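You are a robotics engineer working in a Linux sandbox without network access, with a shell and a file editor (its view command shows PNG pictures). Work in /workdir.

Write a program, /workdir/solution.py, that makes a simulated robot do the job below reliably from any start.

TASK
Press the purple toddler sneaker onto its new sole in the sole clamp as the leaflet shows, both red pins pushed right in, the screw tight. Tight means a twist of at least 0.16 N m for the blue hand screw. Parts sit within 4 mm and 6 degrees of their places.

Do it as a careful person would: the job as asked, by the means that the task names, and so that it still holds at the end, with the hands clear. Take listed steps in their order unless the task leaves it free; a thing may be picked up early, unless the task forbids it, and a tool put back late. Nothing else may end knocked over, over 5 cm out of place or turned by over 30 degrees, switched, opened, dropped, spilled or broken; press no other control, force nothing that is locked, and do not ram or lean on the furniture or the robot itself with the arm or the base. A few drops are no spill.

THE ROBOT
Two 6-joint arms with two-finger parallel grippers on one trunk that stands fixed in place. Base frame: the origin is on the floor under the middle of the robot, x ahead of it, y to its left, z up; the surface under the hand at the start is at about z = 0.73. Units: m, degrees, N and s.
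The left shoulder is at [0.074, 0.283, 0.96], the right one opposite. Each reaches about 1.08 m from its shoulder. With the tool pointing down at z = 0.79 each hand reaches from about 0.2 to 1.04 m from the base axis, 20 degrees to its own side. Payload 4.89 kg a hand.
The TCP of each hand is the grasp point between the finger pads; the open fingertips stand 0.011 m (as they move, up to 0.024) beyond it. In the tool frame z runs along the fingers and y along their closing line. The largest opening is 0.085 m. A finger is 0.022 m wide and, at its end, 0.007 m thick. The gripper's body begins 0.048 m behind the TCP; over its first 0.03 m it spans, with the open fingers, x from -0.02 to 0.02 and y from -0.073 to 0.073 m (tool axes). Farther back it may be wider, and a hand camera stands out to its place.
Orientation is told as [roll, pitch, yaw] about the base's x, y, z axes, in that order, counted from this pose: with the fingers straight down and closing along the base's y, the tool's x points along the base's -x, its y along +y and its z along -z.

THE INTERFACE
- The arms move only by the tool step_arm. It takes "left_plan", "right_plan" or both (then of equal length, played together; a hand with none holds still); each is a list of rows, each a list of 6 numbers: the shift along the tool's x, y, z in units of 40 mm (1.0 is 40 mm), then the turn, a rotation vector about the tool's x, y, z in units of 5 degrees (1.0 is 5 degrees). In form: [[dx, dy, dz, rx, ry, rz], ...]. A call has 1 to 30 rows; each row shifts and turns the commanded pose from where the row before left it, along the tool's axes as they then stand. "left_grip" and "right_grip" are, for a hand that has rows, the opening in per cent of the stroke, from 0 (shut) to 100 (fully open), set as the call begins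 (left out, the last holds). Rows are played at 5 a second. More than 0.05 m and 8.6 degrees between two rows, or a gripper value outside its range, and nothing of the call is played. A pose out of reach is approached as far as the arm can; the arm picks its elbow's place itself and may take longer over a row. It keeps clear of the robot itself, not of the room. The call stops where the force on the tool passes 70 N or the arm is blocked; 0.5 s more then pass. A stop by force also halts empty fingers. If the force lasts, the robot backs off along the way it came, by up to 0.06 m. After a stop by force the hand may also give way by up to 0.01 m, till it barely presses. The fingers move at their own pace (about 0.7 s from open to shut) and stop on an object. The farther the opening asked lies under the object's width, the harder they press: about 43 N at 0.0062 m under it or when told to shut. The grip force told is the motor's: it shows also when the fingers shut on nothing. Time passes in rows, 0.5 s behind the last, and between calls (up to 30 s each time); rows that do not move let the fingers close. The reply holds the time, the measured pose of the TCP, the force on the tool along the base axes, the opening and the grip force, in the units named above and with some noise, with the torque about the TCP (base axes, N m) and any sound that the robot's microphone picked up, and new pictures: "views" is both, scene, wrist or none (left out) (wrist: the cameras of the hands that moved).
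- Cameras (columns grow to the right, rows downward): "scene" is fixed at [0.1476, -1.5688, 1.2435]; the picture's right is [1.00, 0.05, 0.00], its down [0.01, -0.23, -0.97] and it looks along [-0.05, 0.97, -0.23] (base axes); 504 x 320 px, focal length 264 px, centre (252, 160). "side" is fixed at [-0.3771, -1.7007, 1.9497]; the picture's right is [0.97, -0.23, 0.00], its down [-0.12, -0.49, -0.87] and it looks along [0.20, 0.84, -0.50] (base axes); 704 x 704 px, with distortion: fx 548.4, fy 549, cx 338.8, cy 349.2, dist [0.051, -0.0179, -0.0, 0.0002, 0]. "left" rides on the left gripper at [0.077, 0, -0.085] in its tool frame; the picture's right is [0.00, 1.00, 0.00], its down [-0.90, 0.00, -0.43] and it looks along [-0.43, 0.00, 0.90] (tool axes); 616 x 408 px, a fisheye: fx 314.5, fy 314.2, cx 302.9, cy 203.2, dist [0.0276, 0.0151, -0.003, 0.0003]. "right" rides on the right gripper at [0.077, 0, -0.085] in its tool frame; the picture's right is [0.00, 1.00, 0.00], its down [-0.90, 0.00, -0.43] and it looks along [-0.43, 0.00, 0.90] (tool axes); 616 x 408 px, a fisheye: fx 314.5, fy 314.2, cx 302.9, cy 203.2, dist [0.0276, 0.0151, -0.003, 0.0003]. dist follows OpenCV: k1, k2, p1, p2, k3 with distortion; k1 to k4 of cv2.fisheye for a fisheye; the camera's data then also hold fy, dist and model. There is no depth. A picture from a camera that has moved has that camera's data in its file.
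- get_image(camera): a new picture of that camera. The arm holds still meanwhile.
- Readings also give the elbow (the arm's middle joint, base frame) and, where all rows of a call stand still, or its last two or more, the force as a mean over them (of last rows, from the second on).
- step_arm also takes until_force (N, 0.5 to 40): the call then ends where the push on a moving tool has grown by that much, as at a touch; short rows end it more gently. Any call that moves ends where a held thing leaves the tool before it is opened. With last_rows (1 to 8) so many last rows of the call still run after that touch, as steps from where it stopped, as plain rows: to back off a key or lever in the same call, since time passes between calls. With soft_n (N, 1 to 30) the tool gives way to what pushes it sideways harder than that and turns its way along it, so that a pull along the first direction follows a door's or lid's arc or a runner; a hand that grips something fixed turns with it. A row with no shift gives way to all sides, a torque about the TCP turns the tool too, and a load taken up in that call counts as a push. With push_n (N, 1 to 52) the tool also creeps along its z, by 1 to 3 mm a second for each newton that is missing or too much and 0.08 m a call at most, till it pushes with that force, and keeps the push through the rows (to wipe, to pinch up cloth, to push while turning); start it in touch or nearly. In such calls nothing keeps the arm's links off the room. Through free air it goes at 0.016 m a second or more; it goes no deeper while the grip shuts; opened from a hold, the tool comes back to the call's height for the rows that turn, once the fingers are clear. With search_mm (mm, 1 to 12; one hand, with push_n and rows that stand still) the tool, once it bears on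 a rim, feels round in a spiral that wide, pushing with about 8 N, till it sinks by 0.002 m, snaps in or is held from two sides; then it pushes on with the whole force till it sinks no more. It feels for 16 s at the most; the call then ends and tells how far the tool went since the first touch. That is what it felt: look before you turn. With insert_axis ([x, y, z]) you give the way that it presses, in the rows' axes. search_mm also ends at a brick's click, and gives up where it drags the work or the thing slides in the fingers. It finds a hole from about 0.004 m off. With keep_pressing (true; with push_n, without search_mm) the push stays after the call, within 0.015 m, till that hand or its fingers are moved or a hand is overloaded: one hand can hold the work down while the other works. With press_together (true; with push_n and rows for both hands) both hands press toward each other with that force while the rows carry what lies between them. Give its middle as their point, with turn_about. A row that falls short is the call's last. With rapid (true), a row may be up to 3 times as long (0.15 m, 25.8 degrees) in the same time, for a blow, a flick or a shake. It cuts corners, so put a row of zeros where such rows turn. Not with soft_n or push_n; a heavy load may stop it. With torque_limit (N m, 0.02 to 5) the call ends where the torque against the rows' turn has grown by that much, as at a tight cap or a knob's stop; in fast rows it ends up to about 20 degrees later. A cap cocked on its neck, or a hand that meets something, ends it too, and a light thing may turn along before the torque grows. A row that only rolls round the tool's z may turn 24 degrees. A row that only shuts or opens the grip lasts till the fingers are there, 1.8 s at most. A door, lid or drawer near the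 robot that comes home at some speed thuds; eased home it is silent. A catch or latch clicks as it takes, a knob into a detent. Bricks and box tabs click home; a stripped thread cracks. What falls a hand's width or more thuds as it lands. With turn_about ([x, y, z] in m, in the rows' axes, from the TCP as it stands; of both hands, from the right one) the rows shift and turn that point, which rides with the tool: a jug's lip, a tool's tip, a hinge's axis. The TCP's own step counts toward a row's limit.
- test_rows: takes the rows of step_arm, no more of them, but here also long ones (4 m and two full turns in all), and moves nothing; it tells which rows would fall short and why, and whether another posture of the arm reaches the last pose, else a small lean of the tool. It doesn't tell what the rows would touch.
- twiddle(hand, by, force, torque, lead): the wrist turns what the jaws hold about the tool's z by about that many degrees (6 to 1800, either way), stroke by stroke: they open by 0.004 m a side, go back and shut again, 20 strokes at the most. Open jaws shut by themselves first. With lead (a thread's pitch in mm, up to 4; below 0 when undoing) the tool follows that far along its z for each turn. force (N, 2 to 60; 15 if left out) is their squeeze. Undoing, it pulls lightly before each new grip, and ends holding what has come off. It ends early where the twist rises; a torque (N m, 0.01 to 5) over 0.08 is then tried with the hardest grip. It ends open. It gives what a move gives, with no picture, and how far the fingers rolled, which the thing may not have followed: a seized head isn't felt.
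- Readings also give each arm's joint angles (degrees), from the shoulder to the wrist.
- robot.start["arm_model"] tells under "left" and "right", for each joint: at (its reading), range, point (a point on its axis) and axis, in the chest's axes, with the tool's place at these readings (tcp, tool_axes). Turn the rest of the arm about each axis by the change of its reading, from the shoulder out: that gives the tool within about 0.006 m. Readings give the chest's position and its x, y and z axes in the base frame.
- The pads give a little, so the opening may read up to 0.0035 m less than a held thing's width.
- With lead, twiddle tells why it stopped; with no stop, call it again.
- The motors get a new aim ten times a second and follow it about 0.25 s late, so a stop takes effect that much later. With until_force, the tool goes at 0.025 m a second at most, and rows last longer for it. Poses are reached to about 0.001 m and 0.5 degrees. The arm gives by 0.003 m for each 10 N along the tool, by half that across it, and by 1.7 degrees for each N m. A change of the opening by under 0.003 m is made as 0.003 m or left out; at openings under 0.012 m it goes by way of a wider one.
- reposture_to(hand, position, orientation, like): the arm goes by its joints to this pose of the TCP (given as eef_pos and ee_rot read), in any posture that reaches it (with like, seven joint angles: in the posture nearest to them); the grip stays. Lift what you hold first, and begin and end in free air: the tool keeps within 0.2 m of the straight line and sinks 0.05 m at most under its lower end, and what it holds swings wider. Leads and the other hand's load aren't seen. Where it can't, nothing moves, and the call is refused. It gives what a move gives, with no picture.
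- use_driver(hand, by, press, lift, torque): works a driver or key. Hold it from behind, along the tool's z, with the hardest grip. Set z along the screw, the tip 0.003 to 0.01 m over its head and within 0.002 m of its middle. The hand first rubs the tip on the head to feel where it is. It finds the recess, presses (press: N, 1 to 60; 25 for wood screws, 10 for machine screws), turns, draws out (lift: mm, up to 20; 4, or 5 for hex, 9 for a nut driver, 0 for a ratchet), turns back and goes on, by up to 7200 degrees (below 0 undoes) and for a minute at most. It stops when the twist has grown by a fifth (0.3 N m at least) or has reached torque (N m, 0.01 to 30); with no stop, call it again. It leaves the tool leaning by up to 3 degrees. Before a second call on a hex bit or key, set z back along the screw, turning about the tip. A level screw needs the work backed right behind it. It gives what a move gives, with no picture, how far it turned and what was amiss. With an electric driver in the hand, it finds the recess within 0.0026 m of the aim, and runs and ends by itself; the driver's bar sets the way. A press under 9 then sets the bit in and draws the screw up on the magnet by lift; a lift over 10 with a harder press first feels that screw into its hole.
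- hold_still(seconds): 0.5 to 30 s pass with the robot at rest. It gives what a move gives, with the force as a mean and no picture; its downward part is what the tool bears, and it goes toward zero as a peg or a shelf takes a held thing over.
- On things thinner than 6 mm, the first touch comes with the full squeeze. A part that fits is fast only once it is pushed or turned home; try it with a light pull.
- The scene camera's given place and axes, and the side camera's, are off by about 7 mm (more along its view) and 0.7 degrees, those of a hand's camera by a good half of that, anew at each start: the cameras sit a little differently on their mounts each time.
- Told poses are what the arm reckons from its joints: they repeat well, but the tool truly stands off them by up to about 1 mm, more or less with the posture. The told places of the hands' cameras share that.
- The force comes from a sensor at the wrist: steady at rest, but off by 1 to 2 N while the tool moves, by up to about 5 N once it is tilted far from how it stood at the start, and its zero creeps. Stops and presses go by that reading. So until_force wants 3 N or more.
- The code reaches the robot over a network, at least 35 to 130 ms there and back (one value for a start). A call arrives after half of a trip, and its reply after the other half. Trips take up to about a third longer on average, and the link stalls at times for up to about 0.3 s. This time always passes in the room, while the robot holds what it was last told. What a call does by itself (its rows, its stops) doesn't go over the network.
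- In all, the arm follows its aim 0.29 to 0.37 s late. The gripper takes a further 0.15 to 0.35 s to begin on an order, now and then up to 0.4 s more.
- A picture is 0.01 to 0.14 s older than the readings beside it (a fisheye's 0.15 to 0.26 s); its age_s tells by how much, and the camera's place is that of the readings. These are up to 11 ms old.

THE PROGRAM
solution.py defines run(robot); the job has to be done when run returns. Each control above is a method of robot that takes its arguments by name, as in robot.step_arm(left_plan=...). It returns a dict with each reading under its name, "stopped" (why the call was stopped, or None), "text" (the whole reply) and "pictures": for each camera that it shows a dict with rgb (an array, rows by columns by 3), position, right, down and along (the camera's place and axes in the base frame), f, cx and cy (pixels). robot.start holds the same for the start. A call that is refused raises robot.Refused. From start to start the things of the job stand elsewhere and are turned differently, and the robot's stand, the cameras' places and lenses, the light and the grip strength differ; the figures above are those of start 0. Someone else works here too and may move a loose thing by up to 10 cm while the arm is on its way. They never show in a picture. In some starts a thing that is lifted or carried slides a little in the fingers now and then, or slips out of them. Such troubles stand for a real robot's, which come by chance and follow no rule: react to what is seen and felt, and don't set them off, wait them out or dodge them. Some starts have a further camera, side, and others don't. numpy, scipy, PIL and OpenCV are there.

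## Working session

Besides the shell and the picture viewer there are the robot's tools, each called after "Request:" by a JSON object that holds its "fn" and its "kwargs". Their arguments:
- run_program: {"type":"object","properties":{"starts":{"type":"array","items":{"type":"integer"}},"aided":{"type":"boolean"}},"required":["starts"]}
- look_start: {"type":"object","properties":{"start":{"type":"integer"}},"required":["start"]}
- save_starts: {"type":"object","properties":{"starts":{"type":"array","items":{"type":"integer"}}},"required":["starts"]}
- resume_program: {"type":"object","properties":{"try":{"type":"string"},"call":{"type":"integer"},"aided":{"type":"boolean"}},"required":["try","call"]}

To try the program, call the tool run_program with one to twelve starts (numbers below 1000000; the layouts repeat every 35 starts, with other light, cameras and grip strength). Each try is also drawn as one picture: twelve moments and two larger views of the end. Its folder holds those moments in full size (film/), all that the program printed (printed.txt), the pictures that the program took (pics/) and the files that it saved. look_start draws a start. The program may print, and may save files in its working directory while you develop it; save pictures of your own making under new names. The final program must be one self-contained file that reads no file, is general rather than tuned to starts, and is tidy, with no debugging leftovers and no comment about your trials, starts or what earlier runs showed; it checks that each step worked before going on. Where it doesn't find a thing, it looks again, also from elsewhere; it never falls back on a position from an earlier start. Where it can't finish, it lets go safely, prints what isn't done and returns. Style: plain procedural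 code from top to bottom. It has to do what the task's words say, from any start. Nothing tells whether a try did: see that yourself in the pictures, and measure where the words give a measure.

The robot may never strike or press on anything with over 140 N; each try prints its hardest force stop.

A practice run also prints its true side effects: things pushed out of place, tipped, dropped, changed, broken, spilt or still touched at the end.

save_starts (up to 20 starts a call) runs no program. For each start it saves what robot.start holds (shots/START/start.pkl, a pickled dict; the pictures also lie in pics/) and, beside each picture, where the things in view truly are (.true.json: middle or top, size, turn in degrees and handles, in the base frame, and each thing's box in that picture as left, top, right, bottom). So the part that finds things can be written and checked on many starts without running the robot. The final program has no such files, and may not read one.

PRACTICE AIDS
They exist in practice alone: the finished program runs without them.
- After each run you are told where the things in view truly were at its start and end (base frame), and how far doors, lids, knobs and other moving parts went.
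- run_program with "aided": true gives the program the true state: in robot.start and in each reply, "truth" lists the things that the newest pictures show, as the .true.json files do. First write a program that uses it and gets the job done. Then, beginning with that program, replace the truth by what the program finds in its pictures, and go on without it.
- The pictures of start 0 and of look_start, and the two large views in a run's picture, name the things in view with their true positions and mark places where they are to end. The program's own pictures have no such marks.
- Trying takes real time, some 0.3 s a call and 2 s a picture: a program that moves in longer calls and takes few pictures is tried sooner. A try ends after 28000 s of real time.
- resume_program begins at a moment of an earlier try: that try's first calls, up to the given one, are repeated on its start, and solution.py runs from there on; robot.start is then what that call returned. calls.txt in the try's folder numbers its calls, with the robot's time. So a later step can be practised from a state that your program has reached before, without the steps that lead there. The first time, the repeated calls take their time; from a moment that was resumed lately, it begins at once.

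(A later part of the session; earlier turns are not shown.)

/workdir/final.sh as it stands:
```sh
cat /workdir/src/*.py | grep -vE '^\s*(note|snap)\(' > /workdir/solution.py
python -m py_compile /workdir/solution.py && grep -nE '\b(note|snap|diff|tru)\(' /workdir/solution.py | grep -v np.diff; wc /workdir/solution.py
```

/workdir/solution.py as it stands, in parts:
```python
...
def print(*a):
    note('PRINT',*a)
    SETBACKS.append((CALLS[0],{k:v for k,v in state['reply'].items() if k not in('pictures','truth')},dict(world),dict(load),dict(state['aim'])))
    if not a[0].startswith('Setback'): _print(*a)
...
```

```bash
cd /workdir && cp -r src src_034 && sh final.sh; sed -n 1,480p solution.py
```

```text
 1740 11289 86490 /workdir/solution.py
"""Presses the sneaker onto its sole: pad, sole, sneaker, block, beam, two pins, hand screw.

Lengths are in millimetres and angles in degrees; a pose is a 4 x 4 matrix in the base frame.
"""
import itertools

import cv2
import numpy as np
from scipy.interpolate import CubicSpline
from scipy.optimize import least_squares
from scipy.spatial import cKDTree
from scipy.spatial.transform import Rotation

HANDS = ("left", "right")
SIDE = {"left": 1.0, "right": -1.0}
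OPEN = 85.0
GAPS = (12.0, 6.0)  # how much wider than a thing the fingers open: as a rule, and where room is short

state = {}  # the robot, its newest readings, the calibration and the bench's height
world = {}  # the pose of each thing as it was last seen
load = {}  # the thing that is held: its name, the hand, its pose in the tool's frame and how it is gripped


class Setback(Exception):
    """A step did not work; it may be tried again after a new look."""


class Failure(Exception):
    """A step did not work though it was tried again and again."""


# ---------------------------------------------------------------- poses

def shift(x=0.0, y=0.0, z=0.0):
    pose = np.eye(4)
    pose[:3, 3] = x, y, z
    return pose


def turn(x=0.0, y=0.0, z=0.0):
    pose = np.eye(4)
    pose[:3, :3] = cv2.Rodrigues(np.radians([float(x), float(y), float(z)]))[0]
    return pose


def inverse(pose):
    out = np.eye(4)
    out[:3, :3] = pose[:3, :3].T
    out[:3, 3] = -pose[:3, 3] @ pose[:3, :3]
    return out


def apply(pose, points):
    return np.asarray(points, float) @ pose[:3, :3].T + pose[:3, 3]


def rotvec(pose):
    return Rotation.from_matrix(pose[:3, :3]).as_rotvec(degrees=True)


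def length(vectors):
    return np.linalg.norm(vectors, axis=-1)


def unit(vectors):
    return vectors / (length(vectors)[..., None] + 1e-12)


def best_of(options):
    return max(options, key=lambda option: option[0])


def nudged(pose, move, spin=(0, 0, 0)):
    """The pose shifted along the base's axes and turned about them at its own origin."""
    out = turn(*spin) @ pose
    out[:3, 3] = pose[:3, 3] + move
    return out


def apart(a, b):
    """Distance and angle between two poses."""
    return length(a[:3, 3] - b[:3, 3]), length(rotvec(inverse(a) @ b))


def between(a, b, share):
    return nudged(a, share * (b[:3, 3] - a[:3, 3]), share * rotvec(b @ inverse(a)))


def pointing_down(x, y, z, yaw=0.0, lean=0.0):
    """A tool pose whose fingers point down, then lean away from the robot."""
    return shift(x, y, z) @ turn(y=-lean) @ turn(z=yaw) @ turn(y=180)


# ---------------------------------------------------------------- the shapes of things

def loft(rings, colour="grey", hollow=False):
    """A closed body through rings of points: its triangles, and points along its edges and on its skin.

    A hollow body is a mark on another one: it has edges but hides nothing.
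    """
    rings = np.array(rings, float)
    grid = np.concatenate([0 * rings[:1] + rings[0].mean(0), rings, 0 * rings[:1] + rings[-1].mean(0)])
    a, b, c, d = grid[:-1], np.roll(grid, -1, 1)[:-1], np.roll(grid, -1, 1)[1:], grid[1:]
    area = np.cross(c - a, d - b) / 2
    normal = unit(area) * np.sign((area * a).sum())
    start, end, one, other = (np.concatenate([around, along]).reshape(-1, 3) for around, along in (
        (a[1:], a[1:-1]), (b[1:], d[1:-1]), (normal[:-1], np.roll(normal, 1, 1)[1:-1]), (normal[1:], normal[1:-1])))
    gone = np.r_[0, np.cumsum(length(end - start))]
    share, edge = np.modf(np.interp(np.arange(0.7, gone[-1] - 0.1, 1.5), gone, np.arange(len(gone))))
    edge = edge.astype(int)
    covered = np.cumsum(length(area))
    face = np.searchsorted(covered, np.arange(0, 0 if hollow else covered[-1], max(12, covered[-1] / 6000)))
    s, t = np.random.default_rng(0).random((2, len(face), 1))
    a, b, c, d, normal = (part.reshape(-1, 3) for part in (a, b, c, d, normal))
    triangles = np.concatenate([np.stack([a, b, c], 1), np.stack([a, c, d], 1)])
    solid = (length(np.cross(triangles[:, 1] - triangles[:, 0], triangles[:, 2] - triangles[:, 0])) > 0.01) & (not hollow)
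    return {"triangles": triangles[solid], "edge": start[edge] + share[:, None] * (end - start)[edge],
            "along": unit(end - start)[edge], "sides": np.stack([one, other], 1)[edge],
            "skin": (1 - t) * (a[face] + s * (b - a)[face]) + t * (d[face] + s * (c - d)[face]),
            "normal": normal[face], "colour": np.array([colour] * len(face), str)}


def prism(outline, low, high, colour="grey", pose=np.eye(4), hollow=False):
    return loft([apply(pose, [(x, y, z) for x, y in outline]) for z in (low, high)], colour, hollow)


def box(x, y, z, colour="grey"):
    return prism([(x[0], y[0]), (x[1], y[0]), (x[1], y[1]), (x[0], y[1])], *z, colour)


def circle(radius, x=0.0, y=0.0, count=16):
    angles = np.linspace(0, 2 * np.pi, count, endpoint=False)
    return np.c_[x + radius * np.cos(angles), y + radius * np.sin(angles)]


def turned(profile, colour="grey", pose=np.eye(4)):
    return loft([apply(pose, [(x, y, z) for x, y in circle(radius, count=12)]) for z, radius in profile], colour)


def mark(outline, z, pose=np.eye(4)):
    return prism(outline, z, z + 0.02, pose=pose, hollow=True)


def joined(*bodies):
    shape = {key: np.concatenate([body[key] for body in bodies]) for key in bodies[0]}
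    points = np.concatenate([shape["edge"], shape["skin"]])
    shape["cloud"] = points[np.unique(np.round(points / 4), axis=0, return_index=True)[1]]
    return shape


def loop(corners, count):
    """Points of the smooth closed curve through these corners, and the way it runs at each."""
    corners = np.array(corners + corners[:1])
    curve = CubicSpline(np.r_[0, np.cumsum(length(np.diff(corners, axis=0)))], corners, bc_type="periodic")
    steps = np.linspace(0, curve.x[-1], count, endpoint=False)
    return curve(steps), unit(curve(steps, 1))


def footprint(inset=0.0):
    """The outline that pad and sole share, toe along x."""
    points, along = loop(FOOTPRINT, 72)
    return points + inset * along[:, ::-1] * [1, -1]


def sole_body():
    body = prism(footprint(), 0.3, 9.8, "yellow")
    body["colour"][body["normal"][:, 2] < -0.9] = "grey"
    return body


def sneaker_body():
    rings = []
    for x, middle, half, arch, top in SNEAKER:
        side = [(half * np.cos(angle), arch * np.sin(angle)) for angle in np.linspace(0, np.arcsin(min(top / arch, 0.99)), 7)]
        rings.append([(x, middle + y, z) for y, z in side] + [(x, middle - y, z) for y, z in side[::-1]])
    body = loft(rings, "purple")
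    body["colour"][(body["skin"][:, 0] < -5) & (body["normal"][:, 2] > 0.5)] = "grey"
    body["colour"][(cKDTree(footprint()).query(body["skin"][:, :2])[0] > 7) & (body["normal"][:, 2] < -0.9)] = "pale"
    return body


def sneaker_collar():
    points, along = loop(COLLAR, 30)
    out = unit(np.cross(along, (0, 0, 1)))
    rings = points[:, None] + circle(2.2, count=8) @ np.stack([out, np.cross(out, along)], 1)
    return loft([*rings, rings[0]])


def clamp_post(end):
    x = (109.7 * end, 131.1 * end)
    cheek = [(12.6, 124.5), (18, 124.5), (18, 146.2), (19.5, 151.6), (15.8, 153.2), (12.6, 145.4)]
    return [box(x, (-18, 18), (16, 124.5)), box((131.7 * end, 136.1 * end), (-17.7, 17.7), (16, 139.7)),
            *(prism([(y * side, z) for y, z in cheek], *x, pose=turn(z=90) @ turn(x=90)) for side in (-1, 1)),
            *(mark(circle(3.5), 18, shift(120.6 * end, 0, 135.5) @ turn(x=90 * side)) for side in (-1, 1))]


FOOTPRINT = [(-89.2, 0), (-86, 12), (-78, 21), (-66, 25.5), (-50, 25.2), (-30, 23.5), (-12, 22.6), (0, 25), (18, 30.5),
             (40, 33.7), (60, 30.5), (78.6, 20.4), (88.4, 4), (82, -11), (69, -22), (54.4, -29.2), (36, -32.2), (14, -31),
             (-5.6, -28.2), (-25.6, -27), (-48, -25.8), (-65, -25), (-78.3, -21), (-86.2, -11.8)]
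SNEAKER = [(-87.5, 0, 4, 30, 30), (-84, -0.3, 14.5, 57, 50.7), (-78, -0.3, 21, 73, 51.3), (-70, 0, 24.5, 83, 48.5),
           (-60, 0, 25, 92, 43.5), (-45, -1, 25, 94, 40.5), (-30, -2.3, 25, 91, 42.8), (-15, -3.5, 24.7, 76, 49.7),
           (0, -2.6, 26.2, 66, 56.5), (15, -1.5, 30, 52, 50), (30, -0.4, 32, 47, 45.5), (45, 0.2, 32, 37, 35.5),
           (60, 1, 29, 33, 32), (72, 2, 22.7, 30, 30), (80, 2.8, 16.5, 25, 25), (85, 3.8, 9.5, 20, 20),
           (88, 3.6, 2, 12, 12)]
COLLAR = [(-82.9, 1.2, 53.8), (-78.2, 10.8, 52.9), (-62.8, 18.4, 45.8), (-44.2, 19.7, 41.4), (-28, 17.3, 45.3),
          (-10, 11, 52.8), (-0.5, -1.7, 52.8), (-9.2, -16.5, 52), (-28.4, -21.7, 45.7), (-45, -21, 41),
          (-62.8, -18.8, 46.2), (-78.2, -10.8, 53.7)]
SCREW = [(-65.3, 4.5), (-44.5, 4.5), (-44.5, 5.4), (-24.3, 5.4), (-24.3, 11), (-19.3, 11), (-19.3, 7.2), (-7, 7.2)]
PEGS = [(-63, 30), (-63, -29), (37, 38), (37, -37), (-93, 0), (93, 4)]
STADIUM = [(x + 12.6 * np.sign(x), y) for x, y in circle(13.4, count=48)[1::2]]
SHAPES = {
    "clamp": joined(box((-141.7, 141.7), (-51.7, 51.7), (1, 15.4)), *clamp_post(1), *clamp_post(-1),
                    mark(footprint(1.1), 16.7), mark(footprint(-1.5), 16.7),
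                    *(turned([(16, 2.5), (39, 2.5), (44, 1.2)], pose=shift(*peg)) for peg in PEGS)),
    "stand": joined(box((-29.7, 29.7), (-19.7, 19.7), (0, 43.5), "wood"), mark(circle(7.25), 43.5)),
    "leaflet": joined(prism([(-96, 0), (-94, 0), (40, 265), (38, 265)], -210, 210, pose=turn(z=90) @ turn(x=90)),
                      box((-210, 210), (-94, 96), (0, 2))),
    "brush": joined(box((-42, 42), (-13, 13), (11, 21), "wood"), box((-38, 38), (-11, 11), (0, 11))),
    "pad": joined(prism(footprint(0.1), 0.7, 9.9, "tan")),
    "sole": joined(sole_body(), mark(footprint(3.2), 9.8)),
    "sneaker": joined(sneaker_body(), sneaker_collar()),
    "block": joined(prism(STADIUM, 1.2, 68.8, "wood")),
    "beam": joined(box((-131, 131), (-12, 12), (0.4, 21.9)),
                   prism(circle(12.4, count=6), 22, 31, "yellow", shift(-41) @ turn(z=30)), mark(circle(6, -41), 31),
                   *(mark(circle(3.6), 12, shift(120.3 * end, 0, 11) @ turn(x=90 * side))
                     for end in (-1, 1) for side in (-1, 1))),
    "pin": joined(box((-17.7, -0.3), (-13.5, 13.5), (-8.2, 8.2), "red"),
                  turned([(0, 2.9), (42.3, 2.9), (46.8, 1.8)], pose=turn(y=90))),
    "screw": joined(box((-6.7, 6.7), (-27.2, 27.2), (-6.8, 6.8), "blue"), turned(SCREW)),
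}


# ---------------------------------------------------------------- the arms

def measure_arm(start, hand):
    """Base point and link lengths of an arm, from the robot's own model."""
    model = start["arm_model"][hand]
    point, axis = 1000 * np.array(model["point"]), np.array(model["axis"])
    return {"base": point[0] + 1000 * np.array(start["chest position"]),
            "upper": length(np.cross(point[3] - point[1], axis[1])),
            "fore": length(np.cross(point[4] - point[3], axis[1])),
            "offset": (point[5] - point[0]) @ axis[1],
            "wrist": abs((point[6] - point[5]) @ axis[5]),
            "tool": abs((1000 * np.array(model["tcp"]) - point[5]) @ axis[6])}


def joints_for(hand, pose, bend=12.0):
    """Joint angles for a tool pose, elbow up and bent by at least that much, or None."""
    arm, sign = state["arm"][hand], -SIDE[hand]
    wrist = pose[:3, 3] - arm["tool"] * pose[:3, 2] - arm["base"]
    radius = np.hypot(wrist[0], wrist[1])
    if radius < 330:
        return None
    pan = np.arctan2(wrist[1], wrist[0]) - np.arcsin(arm["offset"] / radius)
    ahead, left = np.array([np.cos(pan), np.sin(pan), 0]), np.array([-np.sin(pan), np.cos(pan), 0])
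    link = unit(np.array([0, 0, pose[:3, 2] @ ahead]) - pose[2, 2] * ahead)
    end = wrist - arm["wrist"] * link
    cosine = ((end @ ahead) ** 2 + end[2] ** 2 - arm["upper"] ** 2 - arm["fore"] ** 2) / (2 * arm["upper"] * arm["fore"])
    if abs(cosine) > 1:
        return None
    elbow = np.arccos(cosine)
    lift = np.arctan2(end @ ahead, end[2]) - np.arctan2(arm["fore"] * np.sin(elbow), arm["upper"] + arm["fore"] * cosine)
    joints = np.degrees([sign * pan, lift, elbow, lift + elbow + np.arctan2(link[2], link @ ahead),
                         np.arccos(np.clip(sign * pose[:3, 2] @ left, -1, 1)),
                         sign * np.arctan2(link @ pose[:3, 1], -link @ pose[:3, 0])])
    inside = (joints > [-60, -40, bend, 10, 28, -174]) & (joints < [70, 105, 150, 255, 152, 174])
    return joints if inside.all() else None


def links_at(hand, joints):
    """The tool's pose, and the elbow and the three wrist joints as points."""
    arm, sign = state["arm"][hand], -SIDE[hand]
    elbow = shift(*arm["base"]) @ turn(z=sign * joints[0]) @ turn(y=joints[1]) @ shift(z=arm["upper"])
    first = elbow @ turn(y=joints[2]) @ shift(z=arm["fore"])
    second = first @ shift(y=arm["offset"]) @ turn(y=-joints[3])
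    third = second @ shift(x=arm["wrist"]) @ turn(x=sign * (90 - joints[4]))
    tool = third @ turn(y=180) @ turn(z=sign * joints[5]) @ shift(z=arm["tool"])
    return tool, np.array([pose[:3, 3] for pose in (elbow, first, second, third)])


def other_hand(hand):
    return HANDS[1 - HANDS.index(hand)]


def joints_now(hand):
    return np.delete(state["reply"][hand + "_joint angles"], 2)


def tool_now(hand):
    pose = shift(*1000 * np.array(state["reply"][hand + "_eef_pos"]))
    pose[:3, :3] = Rotation.from_euler("xyz", state["reply"][hand + "_ee_rot"], degrees=True).as_matrix()
    return pose @ turn(y=180)


def opening(hand):
    return 1000 * state["reply"][hand + "_gripper_width"]


def force(hand):
    reply = state["reply"]
    return np.array(reply.get(hand + "_mean force", reply[hand + "_ft_force"]))


def play(hand, poses, width=None, rest=0, **options):
    """Takes the tool through these poses, one row each, and then rests for some rows."""
    rows, last = [], state["aim"][hand]
    for pose in poses:
        step = inverse(last) @ pose
        rows.append(np.r_[step[:3, 3] / 40, rotvec(step) / 5].tolist())
        last = pose
    rows += [[0.0] * 6] * rest
    if width is not None:
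        options[hand + "_grip"] = float(np.clip(100 * width / OPEN, 0, 100))
    for first in range(0, len(rows), 30):
        try:
            state["reply"] = state["robot"].step_arm(**{hand + "_plan": rows[first:first + 30]}, **options)
        except state["robot"].Refused as refusal:
            raise Setback(str(refusal)) from refusal
        if state["reply"]["stopped"]:
            break
    state["aim"][hand] = tool_now(hand) if state["reply"]["stopped"] else last
    if load.get("hand") == hand:
        world[load["name"]] = tool_now(hand) @ load["pose"]
    return state["reply"]["stopped"]


def straight(a, b, pace):
    """Poses on the straight way from a to b, at most that many millimetres apart."""
    distance, angle = apart(a, b)
    count = int(max(distance / pace, angle / min(pace, 7.0))) + 1
    return [between(a, b, (i + 1) / count) for i in range(count)]


def swing(hand, start, goal, pace):
    """Poses on the way between two sets of joint angles, with a soft start and end."""
    dense = [links_at(hand, joints)[0] for joints in np.linspace(start, goal, int(abs(goal - start).max() * 4) + 9)]
    steps = np.array([apart(a, b) for a, b in zip(dense, dense[1:])])
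    gone = np.r_[0, np.cumsum(np.maximum(steps[:, 0] / pace, steps[:, 1] / 7.5))]
    count = int(gone[-1]) + 3
    speed = np.minimum(1, np.minimum(np.arange(1, count + 1), np.arange(count, 0, -1)) / 3)
    marks = np.searchsorted(gone, gone[-1] * np.cumsum(speed) / speed.sum() - 1e-9)
    return [dense[i] for i in marks]


# ---------------------------------------------------------------- the hand cameras

def make_view(hand, picture):
    """A picture with where its camera and the hands stood."""
    told = shift(*1000 * np.array(picture["position"]))
    told[:3, :3] = Rotation.from_matrix(np.array([picture[k] for k in ("right", "down", "along")]).T).as_matrix()
    return {"hand": hand, "told": told, "tools": {one: (tool_now(one), opening(one)) for one in HANDS}, "rgb": picture["rgb"],
            "smooth": cv2.GaussianBlur(picture["rgb"].astype(np.float32), (0, 0), 0.7),
            "focal": np.array([picture["f"], picture.get("fy", picture["f"])]),
            "centre": np.array([picture["cx"], picture["cy"]]), "dist": np.array(picture["dist"])[:4]}


def camera(view):
    return view["told"] @ state["mount"][view["hand"]]


def lens_scale(view, angle):
    return np.polyval([*view["dist"][::-1], 1.0], angle * angle)


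def project(view, points):
    """Pixels at which points of the base frame appear."""
    local = apply(inverse(camera(view)), points)
    radius = np.hypot(local[..., 0], local[..., 1]) + 1e-9
    angle = np.arctan2(radius, local[..., 2])
    return view["centre"] + view["focal"] * local[..., :2] * (angle * lens_scale(view, angle) / radius)[..., None]


def rays(view, pixels):
    """Directions, in the camera's axes, in which pixels look."""
    flat = (pixels - view["centre"]) / view["focal"]
    angle = radius = length(flat)
    for _ in range(8):
        angle = radius / lens_scale(view, angle)
    return np.concatenate([unit(flat) * np.sin(angle)[..., None], np.cos(angle)[..., None]], axis=-1)


def sample(image, pixels):
    """The image at a two-dimensional array of pixels."""
    return cv2.remap(image, pixels.astype(np.float32), None, cv2.INTER_LINEAR, borderMode=cv2.BORDER_REPLICATE)


def match_features(views):
    """Pairs of rays that seem to meet: the indices of the two views and a direction in each."""
    finder, matcher = cv2.SIFT_create(nfeatures=1500, contrastThreshold=0.01), cv2.BFMatcher()
    found, pairs = [], []
    for view in views:
        free = cv2.erode(free_pixels(view), np.ones((15, 15), np.uint8))
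        points, looks = finder.detectAndCompute(cv2.cvtColor(view["rgb"], cv2.COLOR_RGB2GRAY), free)
        found.append((rays(view, np.array([point.pt for point in points]).reshape(-1, 2) - 0.25), looks))
    for i, j in itertools.combinations(range(len(views)), 2):
        if min(len(found[i][0]), len(found[j][0])) > 1:
            pairs += [(i, j, found[i][0][best.queryIdx], found[j][0][best.trainIdx])
                      for best, other in matcher.knnMatch(found[i][1], found[j][1], k=2)
                      if best.distance < 0.75 * other.distance]
    return [np.array(column) for column in zip(*pairs)]


def cross_rays(cameras, pairs):
    """By how many pixels each pair of rays misses, and where they come nearest."""
    first, second = cameras[pairs[0]], cameras[pairs[1]]
    a, b = np.einsum("nij,nj->ni", first[:, :3, :3], pairs[2]), np.einsum("nij,nj->ni", second[:, :3, :3], pairs[3])
    base, normal = second[:, :3, 3] - first[:, :3, 3], np.cross(a, b)
    miss = 300 * (normal * base).sum(1) / (np.hypot(length(np.cross(base, a)), length(np.cross(base, b))) + 1e-9)
    depth = (np.cross(base, b) * normal).sum(1) / ((normal * normal).sum(1) + 1e-12)
    return miss, first[:, :3, 3] + a * depth[:, None]


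def mounted(errors, views):
    for hand, error in zip(HANDS, errors.reshape(2, 6)):
        state["mount"][hand] = shift(*error[:3]) @ turn(*error[3:] / 5)
    return np.array([camera(view) for view in views])


def calibrate(views):
    """Finds how the cameras sit on their mounts, and the height of the bench, from what several views share."""
    pairs, errors = match_features(views), np.zeros(12)
    for limit in (20, 6, 1.5):
        miss, points = cross_rays(mounted(errors, views), pairs)
        good = (abs(miss) < limit) & (abs(points[:, 2] - state["bench"] - 100) < 170)
        if good.sum() < 100:
            raise Setback("the cameras could not be calibrated")
        kept = [column[good] for column in pairs]
        errors = least_squares(lambda e: np.r_[cross_rays(mounted(e, views), kept)[0], e / 20], errors,
                               loss="cauchy", f_scale=limit / 4).x
    heights = cross_rays(mounted(errors, views), kept)[1][:, 2]
    for band in (12, 5, 2.5, 1.5, 1.5):
        state["bench"] = float(np.median(heights[abs(heights - state["bench"]) < band]))


# ---------------------------------------------------------------- fitting shapes to pictures

def kind_of(name):
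    return name.split()[-1]


def shape_of(name):
    return SHAPES[kind_of(name)]


def middle(name, pose):
    return pose @ shift(*shape_of(name)["cloud"].mean(0))


def some_points(name, pose):
    cloud = shape_of(name)["cloud"]
    return apply(pose, cloud[::len(cloud) // 40])


def creases(shape):
    return (shape["sides"][:, 0] * shape["sides"][:, 1]).sum(1) < 0.6


def finger_reach(width):
    """How far the fingertips stand beyond the TCP."""
    return np.sqrt(57.0 ** 2 - (width / 2 - 5) ** 2) - 32.6


def hand_boxes(width):
    """Boxes, as low and high corners in the tool's frame, that hold the hand at this opening."""
    tip, half = finger_reach(width), width / 2
    finger = np.array([[(-11, half, tip - 38), (11, half + 7.5, tip)],
                       [(-11, half, tip - 45), (11, half + 14, tip - 6)],
                       [(-19, half, -70), (19, half + 32, tip - 38)]])
    body = np.array([[(-20, -66, -100), (20, 66, -48)], [(-32, -42, -100), (32, 42, -62)],
                     [(-57, -20, -130), (0, 20, -82)], [(64, -15, -118), (101, 15, -79)], [(0, -10, -130), (80, 10, -100)]])
    return np.concatenate([finger, np.sort(finger * [1, -1, 1], axis=1), body])


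def behind_hands(view, points):
    """Which of these points a hand hides from the camera."""
    hidden = np.zeros(len(points), bool)
    for hand, (tool, width) in view["tools"].items():
        eye = apply(inverse(tool), camera(view)[:3, 3])
        boxes = hand_boxes(width)[:8 if hand == view["hand"] else None] + [[-1.5] * 3, [1.5] * 3]
        ends = (boxes - eye)[:, :, None] / (apply(inverse(tool), points) - eye + 1e-9)
```

```bash
cd /workdir && python - <<'E'
import ast,re,collections
src=open('solution.py').read()
tree=ast.parse(src)
names=collections.Counter(n.id for n in ast.walk(tree) if isinstance(n,ast.Name) and isinstance(n.ctx,ast.Load))
for n in tree.body:
    if isinstance(n,(ast.FunctionDef,ast.ClassDef)) and names[n.name]==0: print('unused def',n.name)
    if isinstance(n,ast.Assign):
        for t in ast.walk(n.targets[0]):
            if isinstance(t,ast.Name) and names[t.id]==0: print('unused const',t.id)
for f in ast.walk(tree):
    if isinstance(f,ast.FunctionDef):
        loads={n.id for n in ast.walk(f) if isinstance(n,ast.Name) and isinstance(n.ctx,ast.Load)}
        stores={n.id for n in ast.walk(f) if isinstance(n,ast.Name) and isinstance(n.ctx,ast.Store)}|{a.arg for a in f.args.args}
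        u=stores-loads-{'_'}
        if u: print(f.name,'unused',u)
print([ (i+1,l) for i,l in enumerate(src.splitlines()) if 'print(' in l or 'open(' in l or 'truth' in l or 'import ' in l])
print(max(len(l) for l in src.splitlines()))
E
sed -n 1130,1740p solution.py
```

```text
unused def force
unused def run
can_take unused {'name'}
[(5, 'import itertools'), (7, 'import cv2'), (8, 'import numpy as np'), (9, 'from scipy.interpolate import CubicSpline'), (10, 'from scipy.optimize import least_squares'), (11, 'from scipy.spatial import cKDTree'), (12, 'from scipy.spatial.transform import Rotation'), (159, 'def footprint(inset=0.0):'), (166, '    body = prism(footprint(), 0.3, 9.8, "yellow")'), (178, '    body["colour"][(cKDTree(footprint()).query(body["skin"][:, :2])[0] > 7) & (body["normal"][:, 2] < -0.9)] = "pale"'), (213, '                    mark(footprint(1.1), 16.7), mark(footprint(-1.5), 16.7),'), (219, '    "pad": joined(prism(footprint(0.1), 0.7, 9.9, "tan")),'), (220, '    "sole": joined(sole_body(), mark(footprint(3.2), 9.8)),'), (1720, '            print("Setback:", setback)'), (1732, '        print("Done: the sneaker is pressed onto its sole, both pins are in and the screw is tight.")'), (1734, '        print("Not done:", setback)'), (1740, '        print("The hands are not clear:", setback)')]
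149
            end = nudged(tips, (gone - 10) * contact[:3, 0])
            if start is None or not free(end, others):
                break
            if gone > farthest:
                farthest = gone
                yield gone, hand, start, end


def best_shove(name):
    """The hand that can push a thing to where it is easier to take, and its poses before and after the push."""
    cloud, others, everything = apply(world[name], shape_of(name)["cloud"]), obstacles(name), obstacles()
    limit, best = awkwardness(name, world[name]) + 12, None
    for angle in range(0, 360, 15):
        ahead, outcomes = turn(z=angle)[:3, 0], {}
        touches = [others.count_neighbors(cKDTree(cloud[::2] + gone * ahead), 3) for gone in range(0, 211, 10)]
        for cost, contact in contacts(cloud, angle):
            for gone, *push in pushes(contact, everything, others):
                if gone not in outcomes:
                    outcomes[gone] = (awkwardness(name, nudged(world[name], gone * ahead)) + gone / 12
                                      + np.sqrt(max(touches[:gone // 10 + 1]) - touches[0]))
                if cost + outcomes[gone] < limit:
                    limit, best = cost + outcomes[gone], (contact, push)
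            if outcomes:
                break
    if best is None:
        raise Setback("neither hand can get at the %s" % name)
    state["tried"].append(best[0])
    return best[1]


# ---------------------------------------------------------------- moving and looking

# Views of the bench: x, y to the hand's own side, height over the bench, yaw and lean.
SURVEY = [(700, 270, 250, 0, -12), (780, 60, 250, 0, 8), (800, 280, 240, 80, 0), (950, 280, 240, 0, 22),
          (820, 230, 240, -80, 0), (940, 280, 230, -150, 22), (700, 200, 200, -150, 0)]


def look(hand):
    play(hand, [], rest=1, views="wrist")
    return make_view(hand, state["reply"]["pictures"][hand])


def slide(hand, pose, pace, **options):
    """A straight move in which the hand may touch something, though never the arm; gives why it stopped, if it did."""
    start = state["aim"][hand]
    lowest = min(4, arm_height(hand, start) - 0.5)
    return play(hand, itertools.takewhile(lambda step: arm_height(hand, step) > lowest, straight(start, pose, pace)), **options)


def fly(hand, poses):
    """A move through free air, which has to arrive.

    With a load, and down among the things, it stops at a touch. The force reading drifts as the tool tilts.
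    """
    for _ in range(3):
        for gentle, stage in itertools.groupby(poses, lambda pose: load.get("hand") == hand or pose[2, 3] < state["bench"] + 175):
            stage = list(stage)
            tilt = length(np.ptp([pose[2, :3] for pose in stage], axis=0))
            if play(hand, stage, **({"until_force": float(10 + 6 * tilt)} if gentle else {})):
                raise Setback(state["reply"]["stopped"])
        off = max(apart(tool_now(hand), poses[-1]))
        state["aim"][hand] = between(poses[-1], tool_now(hand), 0.25 if off < 2 else 1)
        if off < 2:
            return
        poses = straight(tool_now(hand), poses[-1], 8)
    raise Setback("the %s hand did not get where it was sent" % hand)


def move(hand, pose, pace=10.0):
    if joints_for(hand, pose, bend=0) is None:
        raise Setback("the %s hand cannot reach that far" % hand)
    fly(hand, straight(state["aim"][hand], pose, pace))


def travel(hand, pose, width=None):
    """Takes a hand, and what it holds, round the other arm and the things on the bench to a pose.

    Fingers that are to shut do so at once; they open only on arrival.
    """
    name, goal = load.get("hand") == hand and load["name"], joints_for(hand, pose, bend=6)
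    if width is not None and width < opening(hand) - 2:
        play(hand, [], width, rest=3)
    carried = apply(load["pose"], shape_of(name)["cloud"][::2]) if name else None
    things = obstacles(name, more=arm_cloud(other_hand(hand)))
    way = goal is not None and route(hand, joints_now(hand), goal, opening(hand), things, carried)
    if not way:
        raise Setback("there is no free way for the %s hand" % hand)
    fly(hand, [pose for a, b in zip(way, way[1:]) for pose in swing(hand, a, b, 22 if name else 32)])
    if width is not None and width > opening(hand) + 2:
        play(hand, [], width, rest=5)


def park(hand):
    pose = pointing_down(520, SIDE[hand] * 480, state["bench"] + 290)
    if max(apart(tool_now(hand), pose)) > 10:
        travel(hand, pose)


def survey(hand):
    park(other_hand(hand))
    views = []
    for x, y, height, yaw, lean in SURVEY:
        travel(hand, pointing_down(x, SIDE[hand] * y, state["bench"] + height, -SIDE[hand] * yaw, lean), OPEN)
        views.append(look(hand))
    return views


def whole_bench():
    y = world["clamp"][1, 3] if "clamp" in world else 0
    return (560, 1220), (y - 450, y + 620), (0, 360)


def learn_the_bench():
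    """Calibrates the cameras and finds the clamp, the parts and what else stands in the way."""
    views = survey("right") + survey("left")
    calibrate(views)
    state["model view"] = {view["hand"]: view for view in views}
    state["hue"] = {hand: bench_hue([view for view in views if view["hand"] == hand]) for hand in HANDS}
    for name in ("clamp", "leaflet", "stand", "brush", *PLACES):
        score, pose = search(name, views, whole_bench()[:2] + ((-150, -30) if name == "leaflet" else (0, 360),))
        if score > (0.22 if name in PLACES else 0.13):
            world[name] = pose
    if "clamp" not in world:
        raise Setback("the clamp was not found")


def views_of(point):
    """Pictures of a place from three sides."""
    hand, views = HANDS[int(point[1] < 0)], []
    park(other_hand(hand))
    for yaw in sorted((-100, 0, 100), reverse=bool(SIDE[hand] * joints_now(hand)[5] > 0)):
        poses = [pointing_down(*point[:2], state["bench"], yaw, lean) @ shift(0, 0, -distance)
                 for lean in (0, 15, 30, 45) for distance in (220, 180, 280)]
        for pose in [pose for pose in poses if room(hand, joints_for(hand, pose), OPEN, obstacles()) > 20][:1]:
            travel(hand, pose, OPEN)
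            views.append(look(hand))
    return views


def review(names, views):
    """Sees whether those of these parts that the views show have been knocked away, and where to."""
    def well_seen(pose):
        return colour_share(name, pose, good_views(name, pose, views, 3))[0] > 1.5

    for name in names:
        if well_seen(world[name]):
            stay = judged(name, world[name], views, (0.7, 0.7, 0.5, 0, 0, 0.3))[0]
            score, pose = judged(name, world[name], views, ON_BENCH)
            if max(stay, score) < 0.25:
                score, pose = search_thoroughly(name, views, around(pose[:3, 3], 150))
            if score > max(0.3, 1.3 * stay) and well_seen(pose):
                world[name] = pose


def find(name):
    """Looks for a thing round the place where it was last seen, then all over the bench."""
    last, score = world.pop(name, None), 0.0
    if last is not None:
        views = views_of(last[:3, 3])
        score, pose = search_thoroughly(name, views, around(last[:3, 3], 180))
    if score < 0.27:
        views = survey("right") + survey("left")
        score, pose = search_thoroughly(name, views, whole_bench())
    if score < 0.22:
        raise Setback("the %s was not found" % name)
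    others = [other for other in PLACES if other in world]
    world[name] = pose
    review(others, views)


def watch(hand, points):
    """Points the free hand's camera at these points, from where it sees most of them."""
    other, options = other_hand(hand), []
    things, model = obstacles(more=arm_cloud(other, 25)), state["model view"][hand]
    for distance, aside, lean in itertools.product((170, 220, 280, 350), (30, 40, 50, 60, 70), (25, 40, 55)):
        pose = shift(*points.mean(0)) @ turn(z=-SIDE[hand] * aside) @ pointing_down(0, 0, 0, 0, lean) @ shift(z=-distance)
        if room(hand, joints_for(hand, pose), OPEN, things) > 20:
            view = {**model, "told": pose @ inverse(model["tools"][hand][0]) @ model["told"],
                    "tools": {hand: (pose, OPEN), other: (tool_now(other), opening(other))}}
            seen = in_sight(view, points, {"clamp": world["clamp"]}).mean()
            options.append((seen ** 2 * (150 + aside + lean) / (distance + 100), pose))
    if not options:
        raise Setback("the %s hand has no place to watch from" % hand)
    travel(hand, best_of(options)[1], OPEN)


def both_views(name):
    """A picture from each hand, with the camera's place corrected by what this part goes into."""
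    anchor, views = "beam" if name == "screw" else "clamp", [look(hand) for hand in HANDS]
    for view in views:
        seen, agreement = fit(anchor, world[anchor], [view], (1.2, 1.2, 1.2, 0.15, 0.15, 0.2))
        if agreement > 0.3:
            view["told"] = world[anchor] @ inverse(seen) @ view["told"]
    return views


# ---------------------------------------------------------------- taking and putting

# How far beside its place a part is offered, attempt by attempt: along the clamp, and across that.
ASIDES = [(0, 0), (0, 0), (0, 0), (-1, -1), (1, 1), (1, -1), (-1, 1), (0, -2), (0, 2)]
# The parts that a hole guides, and how far short of their places and beside them they may be let go.
LEEWAY = {"pin": (28, 5), "screw": (12, 4)}
# How far a load may have sunk in the fingers, and swung about their closing line.
SLIPS = [(sink, 0) for sink in (0, 4, 8, 13)] + [(2, side * angle) for angle in (12, 24, 36, 50, 65, 80) for side in (-1, 1)]


def squashed(tool, share):
    """What squeezing to this share of its width does to a soft thing between the fingers."""
    return tool @ np.diag([1, share, 1, 1]) @ inverse(tool)


def holding(hand):
    return state["reply"][hand + "_finger_force"] > 0.8 and opening(hand) > 4


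def follow_load(views, guesses=None, shares=None, spread=(3, 1.5, 3, 1.5, 4, 2)):
    """Sees how the load lies in the fingers; it may have sunk or swung in them since the last look."""
    name, tool = load["name"], tool_now(load["hand"])
    if not holding(load["hand"]):
        raise Setback("the %s is not in the fingers" % name)
    pads, fits = tool @ shift(z=finger_reach(load["width"]) - 6), []
    guesses = guesses or [shift(z=-sink) @ pads @ turn(y=angle) @ inverse(pads) @ world[name] for sink, angle in SLIPS]
    for guess, share in itertools.product(guesses, shares or [load["share"]]):
        pose, agreement = fit(name, squashed(tool, share) @ guess, views, spread, pads)
        likelihood = 0.02 * (guess is guesses[0]) - apart(guess, guesses[0])[1] / 2000
        fits.append((score_of(name, pose, views, agreement) + likelihood, share, pose))
    score, load["share"], pose = best_of(fits)
    pose = squashed(tool, 1 / load["share"]) @ pose
    if score < 0.07 * len(views) + 0.02:
        raise Setback("the %s cannot be made out in the fingers" % name)
    world[name], load["pose"] = pose, inverse(tool) @ pose


def tool_for(pose):
    """The tool pose that puts the load at this pose."""
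    return pose @ inverse(load["pose"])


def check_before_taking(name, view):
    """Makes sure that the thing and its neighbours are still where they were seen; gives its exact pose."""
    for other in PLACES:
        if other in world and other != name and not in_place(other) and apart(world[other], world[name])[0] < 220:
            seen, share = colour_share(other, world[other], [view])
            if seen > 0.6 and share < 0.3:
                score, pose = search(other, [view], around(world[other][:3, 3], 130))
                if score > 0.3:
                    world[other] = pose
    score, pose = judged(name, world[name], [view], ON_BENCH)
    rival, elsewhere = search(name, [view], around(pose[:3, 3], 120))
    if score < 0.17 or (rival > score + 0.03 and 6 < apart(middle(name, pose), middle(name, elsewhere))[0]):
        raise Setback("the %s is no longer where it was" % name)
    return pose


def shut(hand, name, width):
    """Shuts the fingers on a thing that wide, and farther if it gives. Foam is held steadily only when well squeezed."""
    for squeeze in (16.5,) if name == "pad" else (11, 14.2, 17.4):
        play(hand, [], width - squeeze if width > 23 else 0, rest=6)
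        if state["reply"][hand + "_finger_force"] > 13:
            break


def take_up(name, plan):
    """Makes the thing that the fingers have shut on the load, and sees how it has lined up in them."""
    hand, pose, share = plan["hand"], world[name], opening(plan["hand"]) / plan["width"]
    load.update(name=name, hand=hand, pose=inverse(plan["grip"]), width=plan["width"], share=1.0, origin=load.get("origin", pose))
    world[name] = tool_now(hand) @ load["pose"]
    shares = {min(1, share + more) for more in np.arange(-0.02, 0.17, 0.02)} if name in SOFT else None
    follow_load([look(hand)], [world[name], pose], shares, (1.5, 1.5, 0.5, 1, 1, 2))


def pick(name, plan):
    """Takes a thing and lifts it a little."""
    hand, width, spread = plan["hand"], plan["width"], plan["width"] + plan["gap"]
    park(other_hand(hand))
    hover = inverse(world[name]) @ way_out(hand, world[name] @ plan["take"], spread, obstacles())[1]
    travel(hand, world[name] @ hover, spread)
    pose = world[name] = check_before_taking(name, look(hand))
    if room(hand, joints_for(hand, pose @ plan["take"], bend=6), spread, obstacles(name)) < 0.3:
        raise Setback("there is no room for the fingers beside the %s" % name)
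    move(hand, pose @ hover)
    touched = slide(hand, pose @ plan["take"], 4, until_force=6)
    score = judged(name, pose, [look(hand)], (1, 1, 0, 0, 0, 1))[0]
    if touched or score < 0.08:
        slide(hand, pose @ hover, 6)
        raise Setback("the fingers did not get round the %s" % name)
    shut(hand, name, width)
    take_up(name, plan)
    move(hand, raised(hand, state["aim"][hand], 30), 6)


def draw_away(hand, name, width):
    """Opens the fingers round a thing that wide and draws them away from it."""
    width += GAPS[int(room(hand, joints_now(hand), width + GAPS[0], obstacles(name)) < 1)]
    play(hand, [], width, rest=5)
    away = way_out(hand, state["aim"][hand], width, obstacles(more=arm_cloud(other_hand(hand))))[1]
    move(hand, state["aim"][hand] @ shift(z=-30) if away is None else away, 8)


def let_go():
    hand, name, width = load["hand"], load["name"], load["width"]
    load.clear()
    draw_away(hand, name, width)


def hand_over(pose, plan):
    """Passes the load to the other hand, in the air."""
    name, giver, taker, width = load["name"], load["hand"], plan["hand"], plan["width"] + GAPS[0]
    travel(giver, tool_for(pose))
    away = way_out(taker, pose @ plan["grip"], width, obstacles(more=arm_cloud(giver, 5)))[1]
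    travel(taker, away, width)
    follow_load([look(hand) for hand in HANDS])
    move(giver, tool_for(pose), 3)
    if not slide(taker, pose @ plan["grip"], 4, until_force=4):
        shut(taker, name, plan["width"])
    if not holding(taker):
        draw_away(taker, name, plan["width"])
        raise Setback("the %s hand did not get hold of the %s" % (taker, name))
    width, load["hand"] = load["width"], taker
    load["pose"] = inverse(plan["grip"])
    draw_away(giver, name, width)
    take_up(name, plan)
    park(giver)


def shove(name):
    """Pushes a thing away from what it touches or leans on."""
    hand, start, end = best_shove(name)
    park(other_hand(hand))
    travel(hand, raised(hand, start, 45), 0)
    if not slide(hand, start, 4, until_force=5):
        slide(hand, end, 3, until_force=12)
        slide(hand, nudged(state["aim"][hand], 4 * unit(start[:3, 3] - end[:3, 3])), 3)
    slide(hand, raised(hand, state["aim"][hand], 45), 6, until_force=12)


def lay_down(spots, height=30):
    """Puts the load on the first of these spots for which the hand has the reach and the room."""
    hand, things = load["hand"], obstacles(load["name"])
    spot = next((spot for spot in spots if min(room(hand, joints_for(hand, tool_for(nudged(spot, (0, 0, z)))),
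                                                    load["width"] + GAPS[0], things) for z in (0, height)) > 2), spots[-1])
    travel(hand, raised(hand, tool_for(spot), height))
    lower(tool_for(spot))
    let_go()


def lower(end):
    """Lowers the load till it bears on something."""
    hand = load["hand"]
    if not slide(hand, nudged(end, (0, 0, 4)), 2.5, until_force=5):
        slide(hand, nudged(end, (0, 0, -4)), 0.8, until_force=3)


def ease_in(end, along):
    """Lowers the beam into its pockets, working it to and fro where its ends pass the end walls."""
    hand = load["hand"]
    if not slide(hand, nudged(end, (0, 0, 16)), 2.5, until_force=6):
        play(hand, [nudged(end, 2 * np.sin(row * np.pi / 4) * along + (0, 0, 15.5 - 0.4 * row)) for row in range(17)])
        lower(end)


def push_in(end, inward):
    """Feeds a pin into its hole, and on till its head meets the post."""
    hand = load["hand"]
    if not slide(hand, nudged(end, -43 * inward), 1.5, until_force=6) and not slide(hand, end, 2.5, until_force=38):
        slide(hand, nudged(end, 14 * inward), 0.8, until_force=12)


def offer(goal, way):
    """Looks at the load and lines it up with its way in; gives the tool pose at the end of that way."""
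    name, hand = load["name"], load["hand"]
    follow_load(both_views(name))
    end, others = tool_for(goal), obstacles(name)
    gaps = [room(hand, joints_for(hand, nudged(end, share * way), bend=0), load["width"], others) for share in (0, 0.7, 1)]
    if gaps[0] < 0 or min(gaps[1:]) <= 0:
        raise Setback("the %s has shifted too far in the fingers" % name)
    move(hand, nudged(end, way))
    return end


def insert(goal, way):
    """Brings the load to its goal along the way, under the eye of the other hand, and lets go only once it is there."""
    name, hand, along = load["name"], load["hand"], world["clamp"][:3, 0]
    travel(hand, tool_for(nudged(goal, way + 12 * unit(way))))
    watch(other_hand(hand), np.concatenate([some_points(name, nudged(goal, share * way)) for share in (0, 1)]))
    offer(goal, way)
    for attempt, aside in enumerate(ASIDES):
        end = offer(nudged(goal, aside @ np.array([along, np.cross(along, unit(way))])), way)
        if kind_of(name) == "pin":
            push_in(end, -unit(way))
        elif name == "beam":
            ease_in(end, along)
        else:
            lower(end)
        follow_load(both_views(name), [world[name]] if kind_of(name) in LEEWAY else None)
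        off = (middle(name, world[name]) - middle(name, goal))[:3, 3]
        short, beside = LEEWAY.get(kind_of(name), (3.5, min(3, 1.8 + 0.6 * attempt)))
        if off @ unit(way) < short and length(np.cross(off, unit(way))) < beside:
            let_go()
            return inspect(name, goal)
        slide(hand, nudged(end, way), 4)
    raise Setback("the %s does not go in" % name)


def inspect(name, goal):
    """Sees where a part has come to rest."""
    views = both_views(name)
    score, pose = best_of(judged(name, guess, views, (2, 2, 2, 2, 2, 2)) for guess in (goal, world[name]))
    if score < 0.2:
        raise Setback("the %s is not where it was put" % name)
    world[name] = pose


# ---------------------------------------------------------------- the job

# Where each part goes, in the clamp's frame (x to the toe, y away from the robot), and from where it comes in.
PIN_PLACES = [shift(x, -18.2, 135) @ turn(z=90) @ turn(x=flip) for x in (-120.5, 120.5) for flip in (0, 180)]
PLACES = {"pad": ([shift(0.7, 0, 16)], (0, 0, 42)),
          "sole": ([shift(z=26)], (0, 0, 32)),
          "sneaker": ([shift(z=37.3)], (0, 0, 22)),
          "block": ([shift(-41.5, 0, 79) @ turn(z=yaw) @ turn(x=flip) @ shift(z=-35)
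                     for yaw in (0, 180) for flip in (0, 180)], (0, 0, 62)),
          "beam": ([shift(z=124.5)], (0, 0, 38)),
          "first pin": (PIN_PLACES, (0, -58, 0)),
          "second pin": (PIN_PLACES, (0, -58, 0)),
          "screw": ([shift(-41, 0, 196) @ turn(z=yaw) for yaw in range(0, 360, 30)], (0, 0, 35))}
SCREW_HOME = 180.5  # the height of the handle once the screw is down
PITCH = 4.0
TWIST = 0.26  # N m


def goals_of(name):
    goals = [world["clamp"] @ place for place in PLACES[name][0]]
    return [goal for goal in goals if not is_twin(name, goal)]


def nearest_goal(name):
    return min(goals_of(name), key=lambda goal: sum(apart(middle(name, goal), middle(name, world[name]))))


def in_place(name):
    """Whether a part sits in the clamp; a pin may still stand out of its hole, and the screw may be loose."""
    if name not in world:
        return False
    off = inverse(middle(name, nearest_goal(name))) @ middle(name, world[name])
    if kind_of(name) == "pin":
        return abs(off[0, 3]) < 30 and length(off[1:3, 3]) < 3 and length(rotvec(off)) < 5
    if name == "screw":
        return length(off[:2, 3]) < 3 and -20 < off[2, 3] < 4 and off[2, 2] > 0.99
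    return length(off[:2, 3]) < 3 and abs(off[2, 3]) < 3.5 and length(rotvec(off)) < 4.5


def push_home(name):
    """Pushes a pin that still stands out with the shut fingers."""
    goal, inward = nearest_goal(name), world["clamp"][:3, 1]
    hand = HANDS[int(goal[1, 3] < world["clamp"][1, 3])]
    for _ in range(4):
        gap = (goal[:3, 3] - world[name][:3, 3]) @ inward
        if gap < 1.2:
            return
        end = pointing_down(*goal[:3, 3] - 18 * inward, 0, 30) @ shift(11, 0, -finger_reach(0))
        start = nudged(end, -(gap + 15) * inward)
        park(other_hand(hand))
        travel(hand, start, 0)
        watch(other_hand(hand), some_points(name, goal))
        slide(hand, end, 2, until_force=38)
        slide(hand, nudged(end, 15 * inward), 0.8, until_force=20)
        world[name] = nudged(goal, (tool_now(hand)[:3, 3] - end[:3, 3]) @ inward * inward)
        slide(hand, start, 5)
        inspect(name, goal)
    raise Setback("the %s does not go right in" % name)


def twist(hand):
    return state["reply"][hand + "_ft_torque"][2]


def over_handle(hand, height, lean=0.5):
    """The tool pose across the ends of the screw's handle that leaves the wrist the longest turn."""
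    yaw = np.degrees(np.arctan2(world["screw"][1, 0], world["screw"][0, 0]))
    poses = [pointing_down(*world["screw"][:3, 3] + (0, 0, height), yaw + flip, lean) for flip in (0, 180)]
    options = [(SIDE[hand] * joints[5], pose) for pose in poses for joints in [joints_for(hand, pose, bend=6)] if joints is not None]
    if not options:
        raise Setback("the screw is out of reach")
    return best_of(options)[1]


def stroke(hand):
    """Grips the handle and turns it on; gives whether the screw has become tight."""
    play(hand, [], rest=2)
    zero, start = twist(hand), state["aim"][hand]
    play(hand, [], 40, rest=6)
    if opening(hand) < 50:
        raise Setback("the fingers missed the screw's handle")
    if play(hand, [start @ shift(z=PITCH * angle / 360) @ turn(z=angle) for angle in range(5, 146, 5)], torque_limit=0.14):
        for _ in range(7):
            if twist(hand) - zero < TWIST:
                play(hand, [state["aim"][hand] @ turn(z=3)], rest=1)
    tight, angle = twist(hand) - zero >= TWIST, rotvec(inverse(start) @ tool_now(hand))[2]
    play(hand, [], 72, rest=5)
    left = world["screw"][2, 3] - world["clamp"][2, 3] - SCREW_HOME
    world["screw"] = nudged(world["screw"], (0, 0, -min(left, PITCH * angle / 360)), (0, 0, -angle))
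    return tight


def tighten():
    """Turns the screw down, stroke by stroke, till it is tight, and sees that it has gone all the way."""
    hand = HANDS[int(world["screw"][1, 3] < 0)]
    park(other_hand(hand))
    grip = over_handle(hand, -4)
    travel(hand, nudged(grip, (0, 0, 50), (0, -10, 0)), 72)
    move(hand, grip, 5)
    watch(other_hand(hand), some_points("screw", world["screw"]))
    for _ in range(24):
        tight = stroke(hand)
        if tight:
            break
        fly(hand, swing(hand, joints_now(hand), joints_for(hand, over_handle(hand, -4), bend=6), 20))
    move(hand, nudged(state["aim"][hand], (0, 0, 55), (0, -10, 0)), 6)
    inspect("screw", world["screw"])
    if not tight or world["screw"][2, 3] - world["clamp"][2, 3] > SCREW_HOME + 3:
        raise Setback("the screw is not tight")


def fasten(name):
    if name == "screw":
        tighten()
    elif kind_of(name) == "pin":
        push_home(name)


def recover():
    """Gets both hands empty and clear of the things after a setback. The load may hang anyhow by then."""
    if load:
        hand, name = load["hand"], load["name"]
        play(hand, [], rest=4)
        if holding(hand) and not in_place(name) and apart(world[name], load["origin"])[0] > 10:
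            try:
                park(other_hand(hand))
                slide(hand, raised(hand, tool_now(hand), 100), 8, until_force=15)
                lay_down(free_spots(name) + [load["origin"]], 130)
            except Setback:
                if load and holding(hand):
                    lower(nudged(tool_now(hand), (0, 0, state["bench"] + 30 - tool_now(hand)[2, 3])))
    if load:
        let_go()
    for hand in HANDS:
        if room(hand, joints_now(hand), opening(hand), obstacles()) < 3:
            slide(hand, nudged(state["aim"][hand] @ shift(z=-25), (0, 0, 20)), 4, until_force=15)


def in_the_way(name):
    """Whether a part lies over the clamp's cradle."""
    return (abs(apply(inverse(world["clamp"]), some_points(name, world[name]))[:, :2]) < (100, 45)).all(1).any()


def put_in(name, doubt=False):
    """Puts a part in its place, on the one before it.

    If no grip takes it there at once, it is first laid on a free spot, turned over or pushed clear.
    """
    way, before = world["clamp"][:3, :3] @ PLACES[name][1], list(itertools.takewhile(name.__ne__, PLACES))[-1:]
    state["tried"] = []
    for _ in range(18):
        try:
            if doubt or name not in world:
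                recover()
                find(name)
            doubt, ready = True, all(map(in_place, before))
            if in_place(name):
                return fasten(name)
            if not ready and not in_the_way(name):
                put_in(before[0], doubt)
                continue
            takes = takes_of(name, world[name])
            direct = ready and best_transfer(name, world[name], takes, goals_of(name), way)
            plan = direct or best_detour(name, takes, goals_of(name), way) or best_handover(name, takes) or best_removal(name, takes)
            if not plan:
                shove(name)
                continue
            state["tried"].append(world[name] @ plan["take"])
            pick(name, plan)
            if "meeting" in plan:
                hand_over(plan["meeting"], plan["second"])
            if direct:
                insert(plan["goal"], way)
                doubt = not in_place(name)
            else:
                lay_down([plan["goal"]] + free_spots(name))
        except Setback as setback:
            print("Setback:", setback)
    raise Failure("the %s could not be put in its place" % name)


def run(robot):
    state.update({"robot": robot, "reply": robot.start, "bench": 730.0, "mount": {hand: np.eye(4) for hand in HANDS},
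                  "arm": {hand: measure_arm(robot.start, hand) for hand in HANDS}, "chance": np.random.default_rng(0)})
    state["aim"] = {hand: tool_now(hand) for hand in HANDS}
    try:
        learn_the_bench()
        for name in PLACES:
            put_in(name)
        print("Done: the sneaker is pressed onto its sole, both pins are in and the screw is tight.")
    except (Setback, Failure) as setback:
        print("Not done:", setback)
    try:
        recover()
        for hand in HANDS:
            park(hand)
    except Setback as setback:
        print("The hands are not clear:", setback)
```

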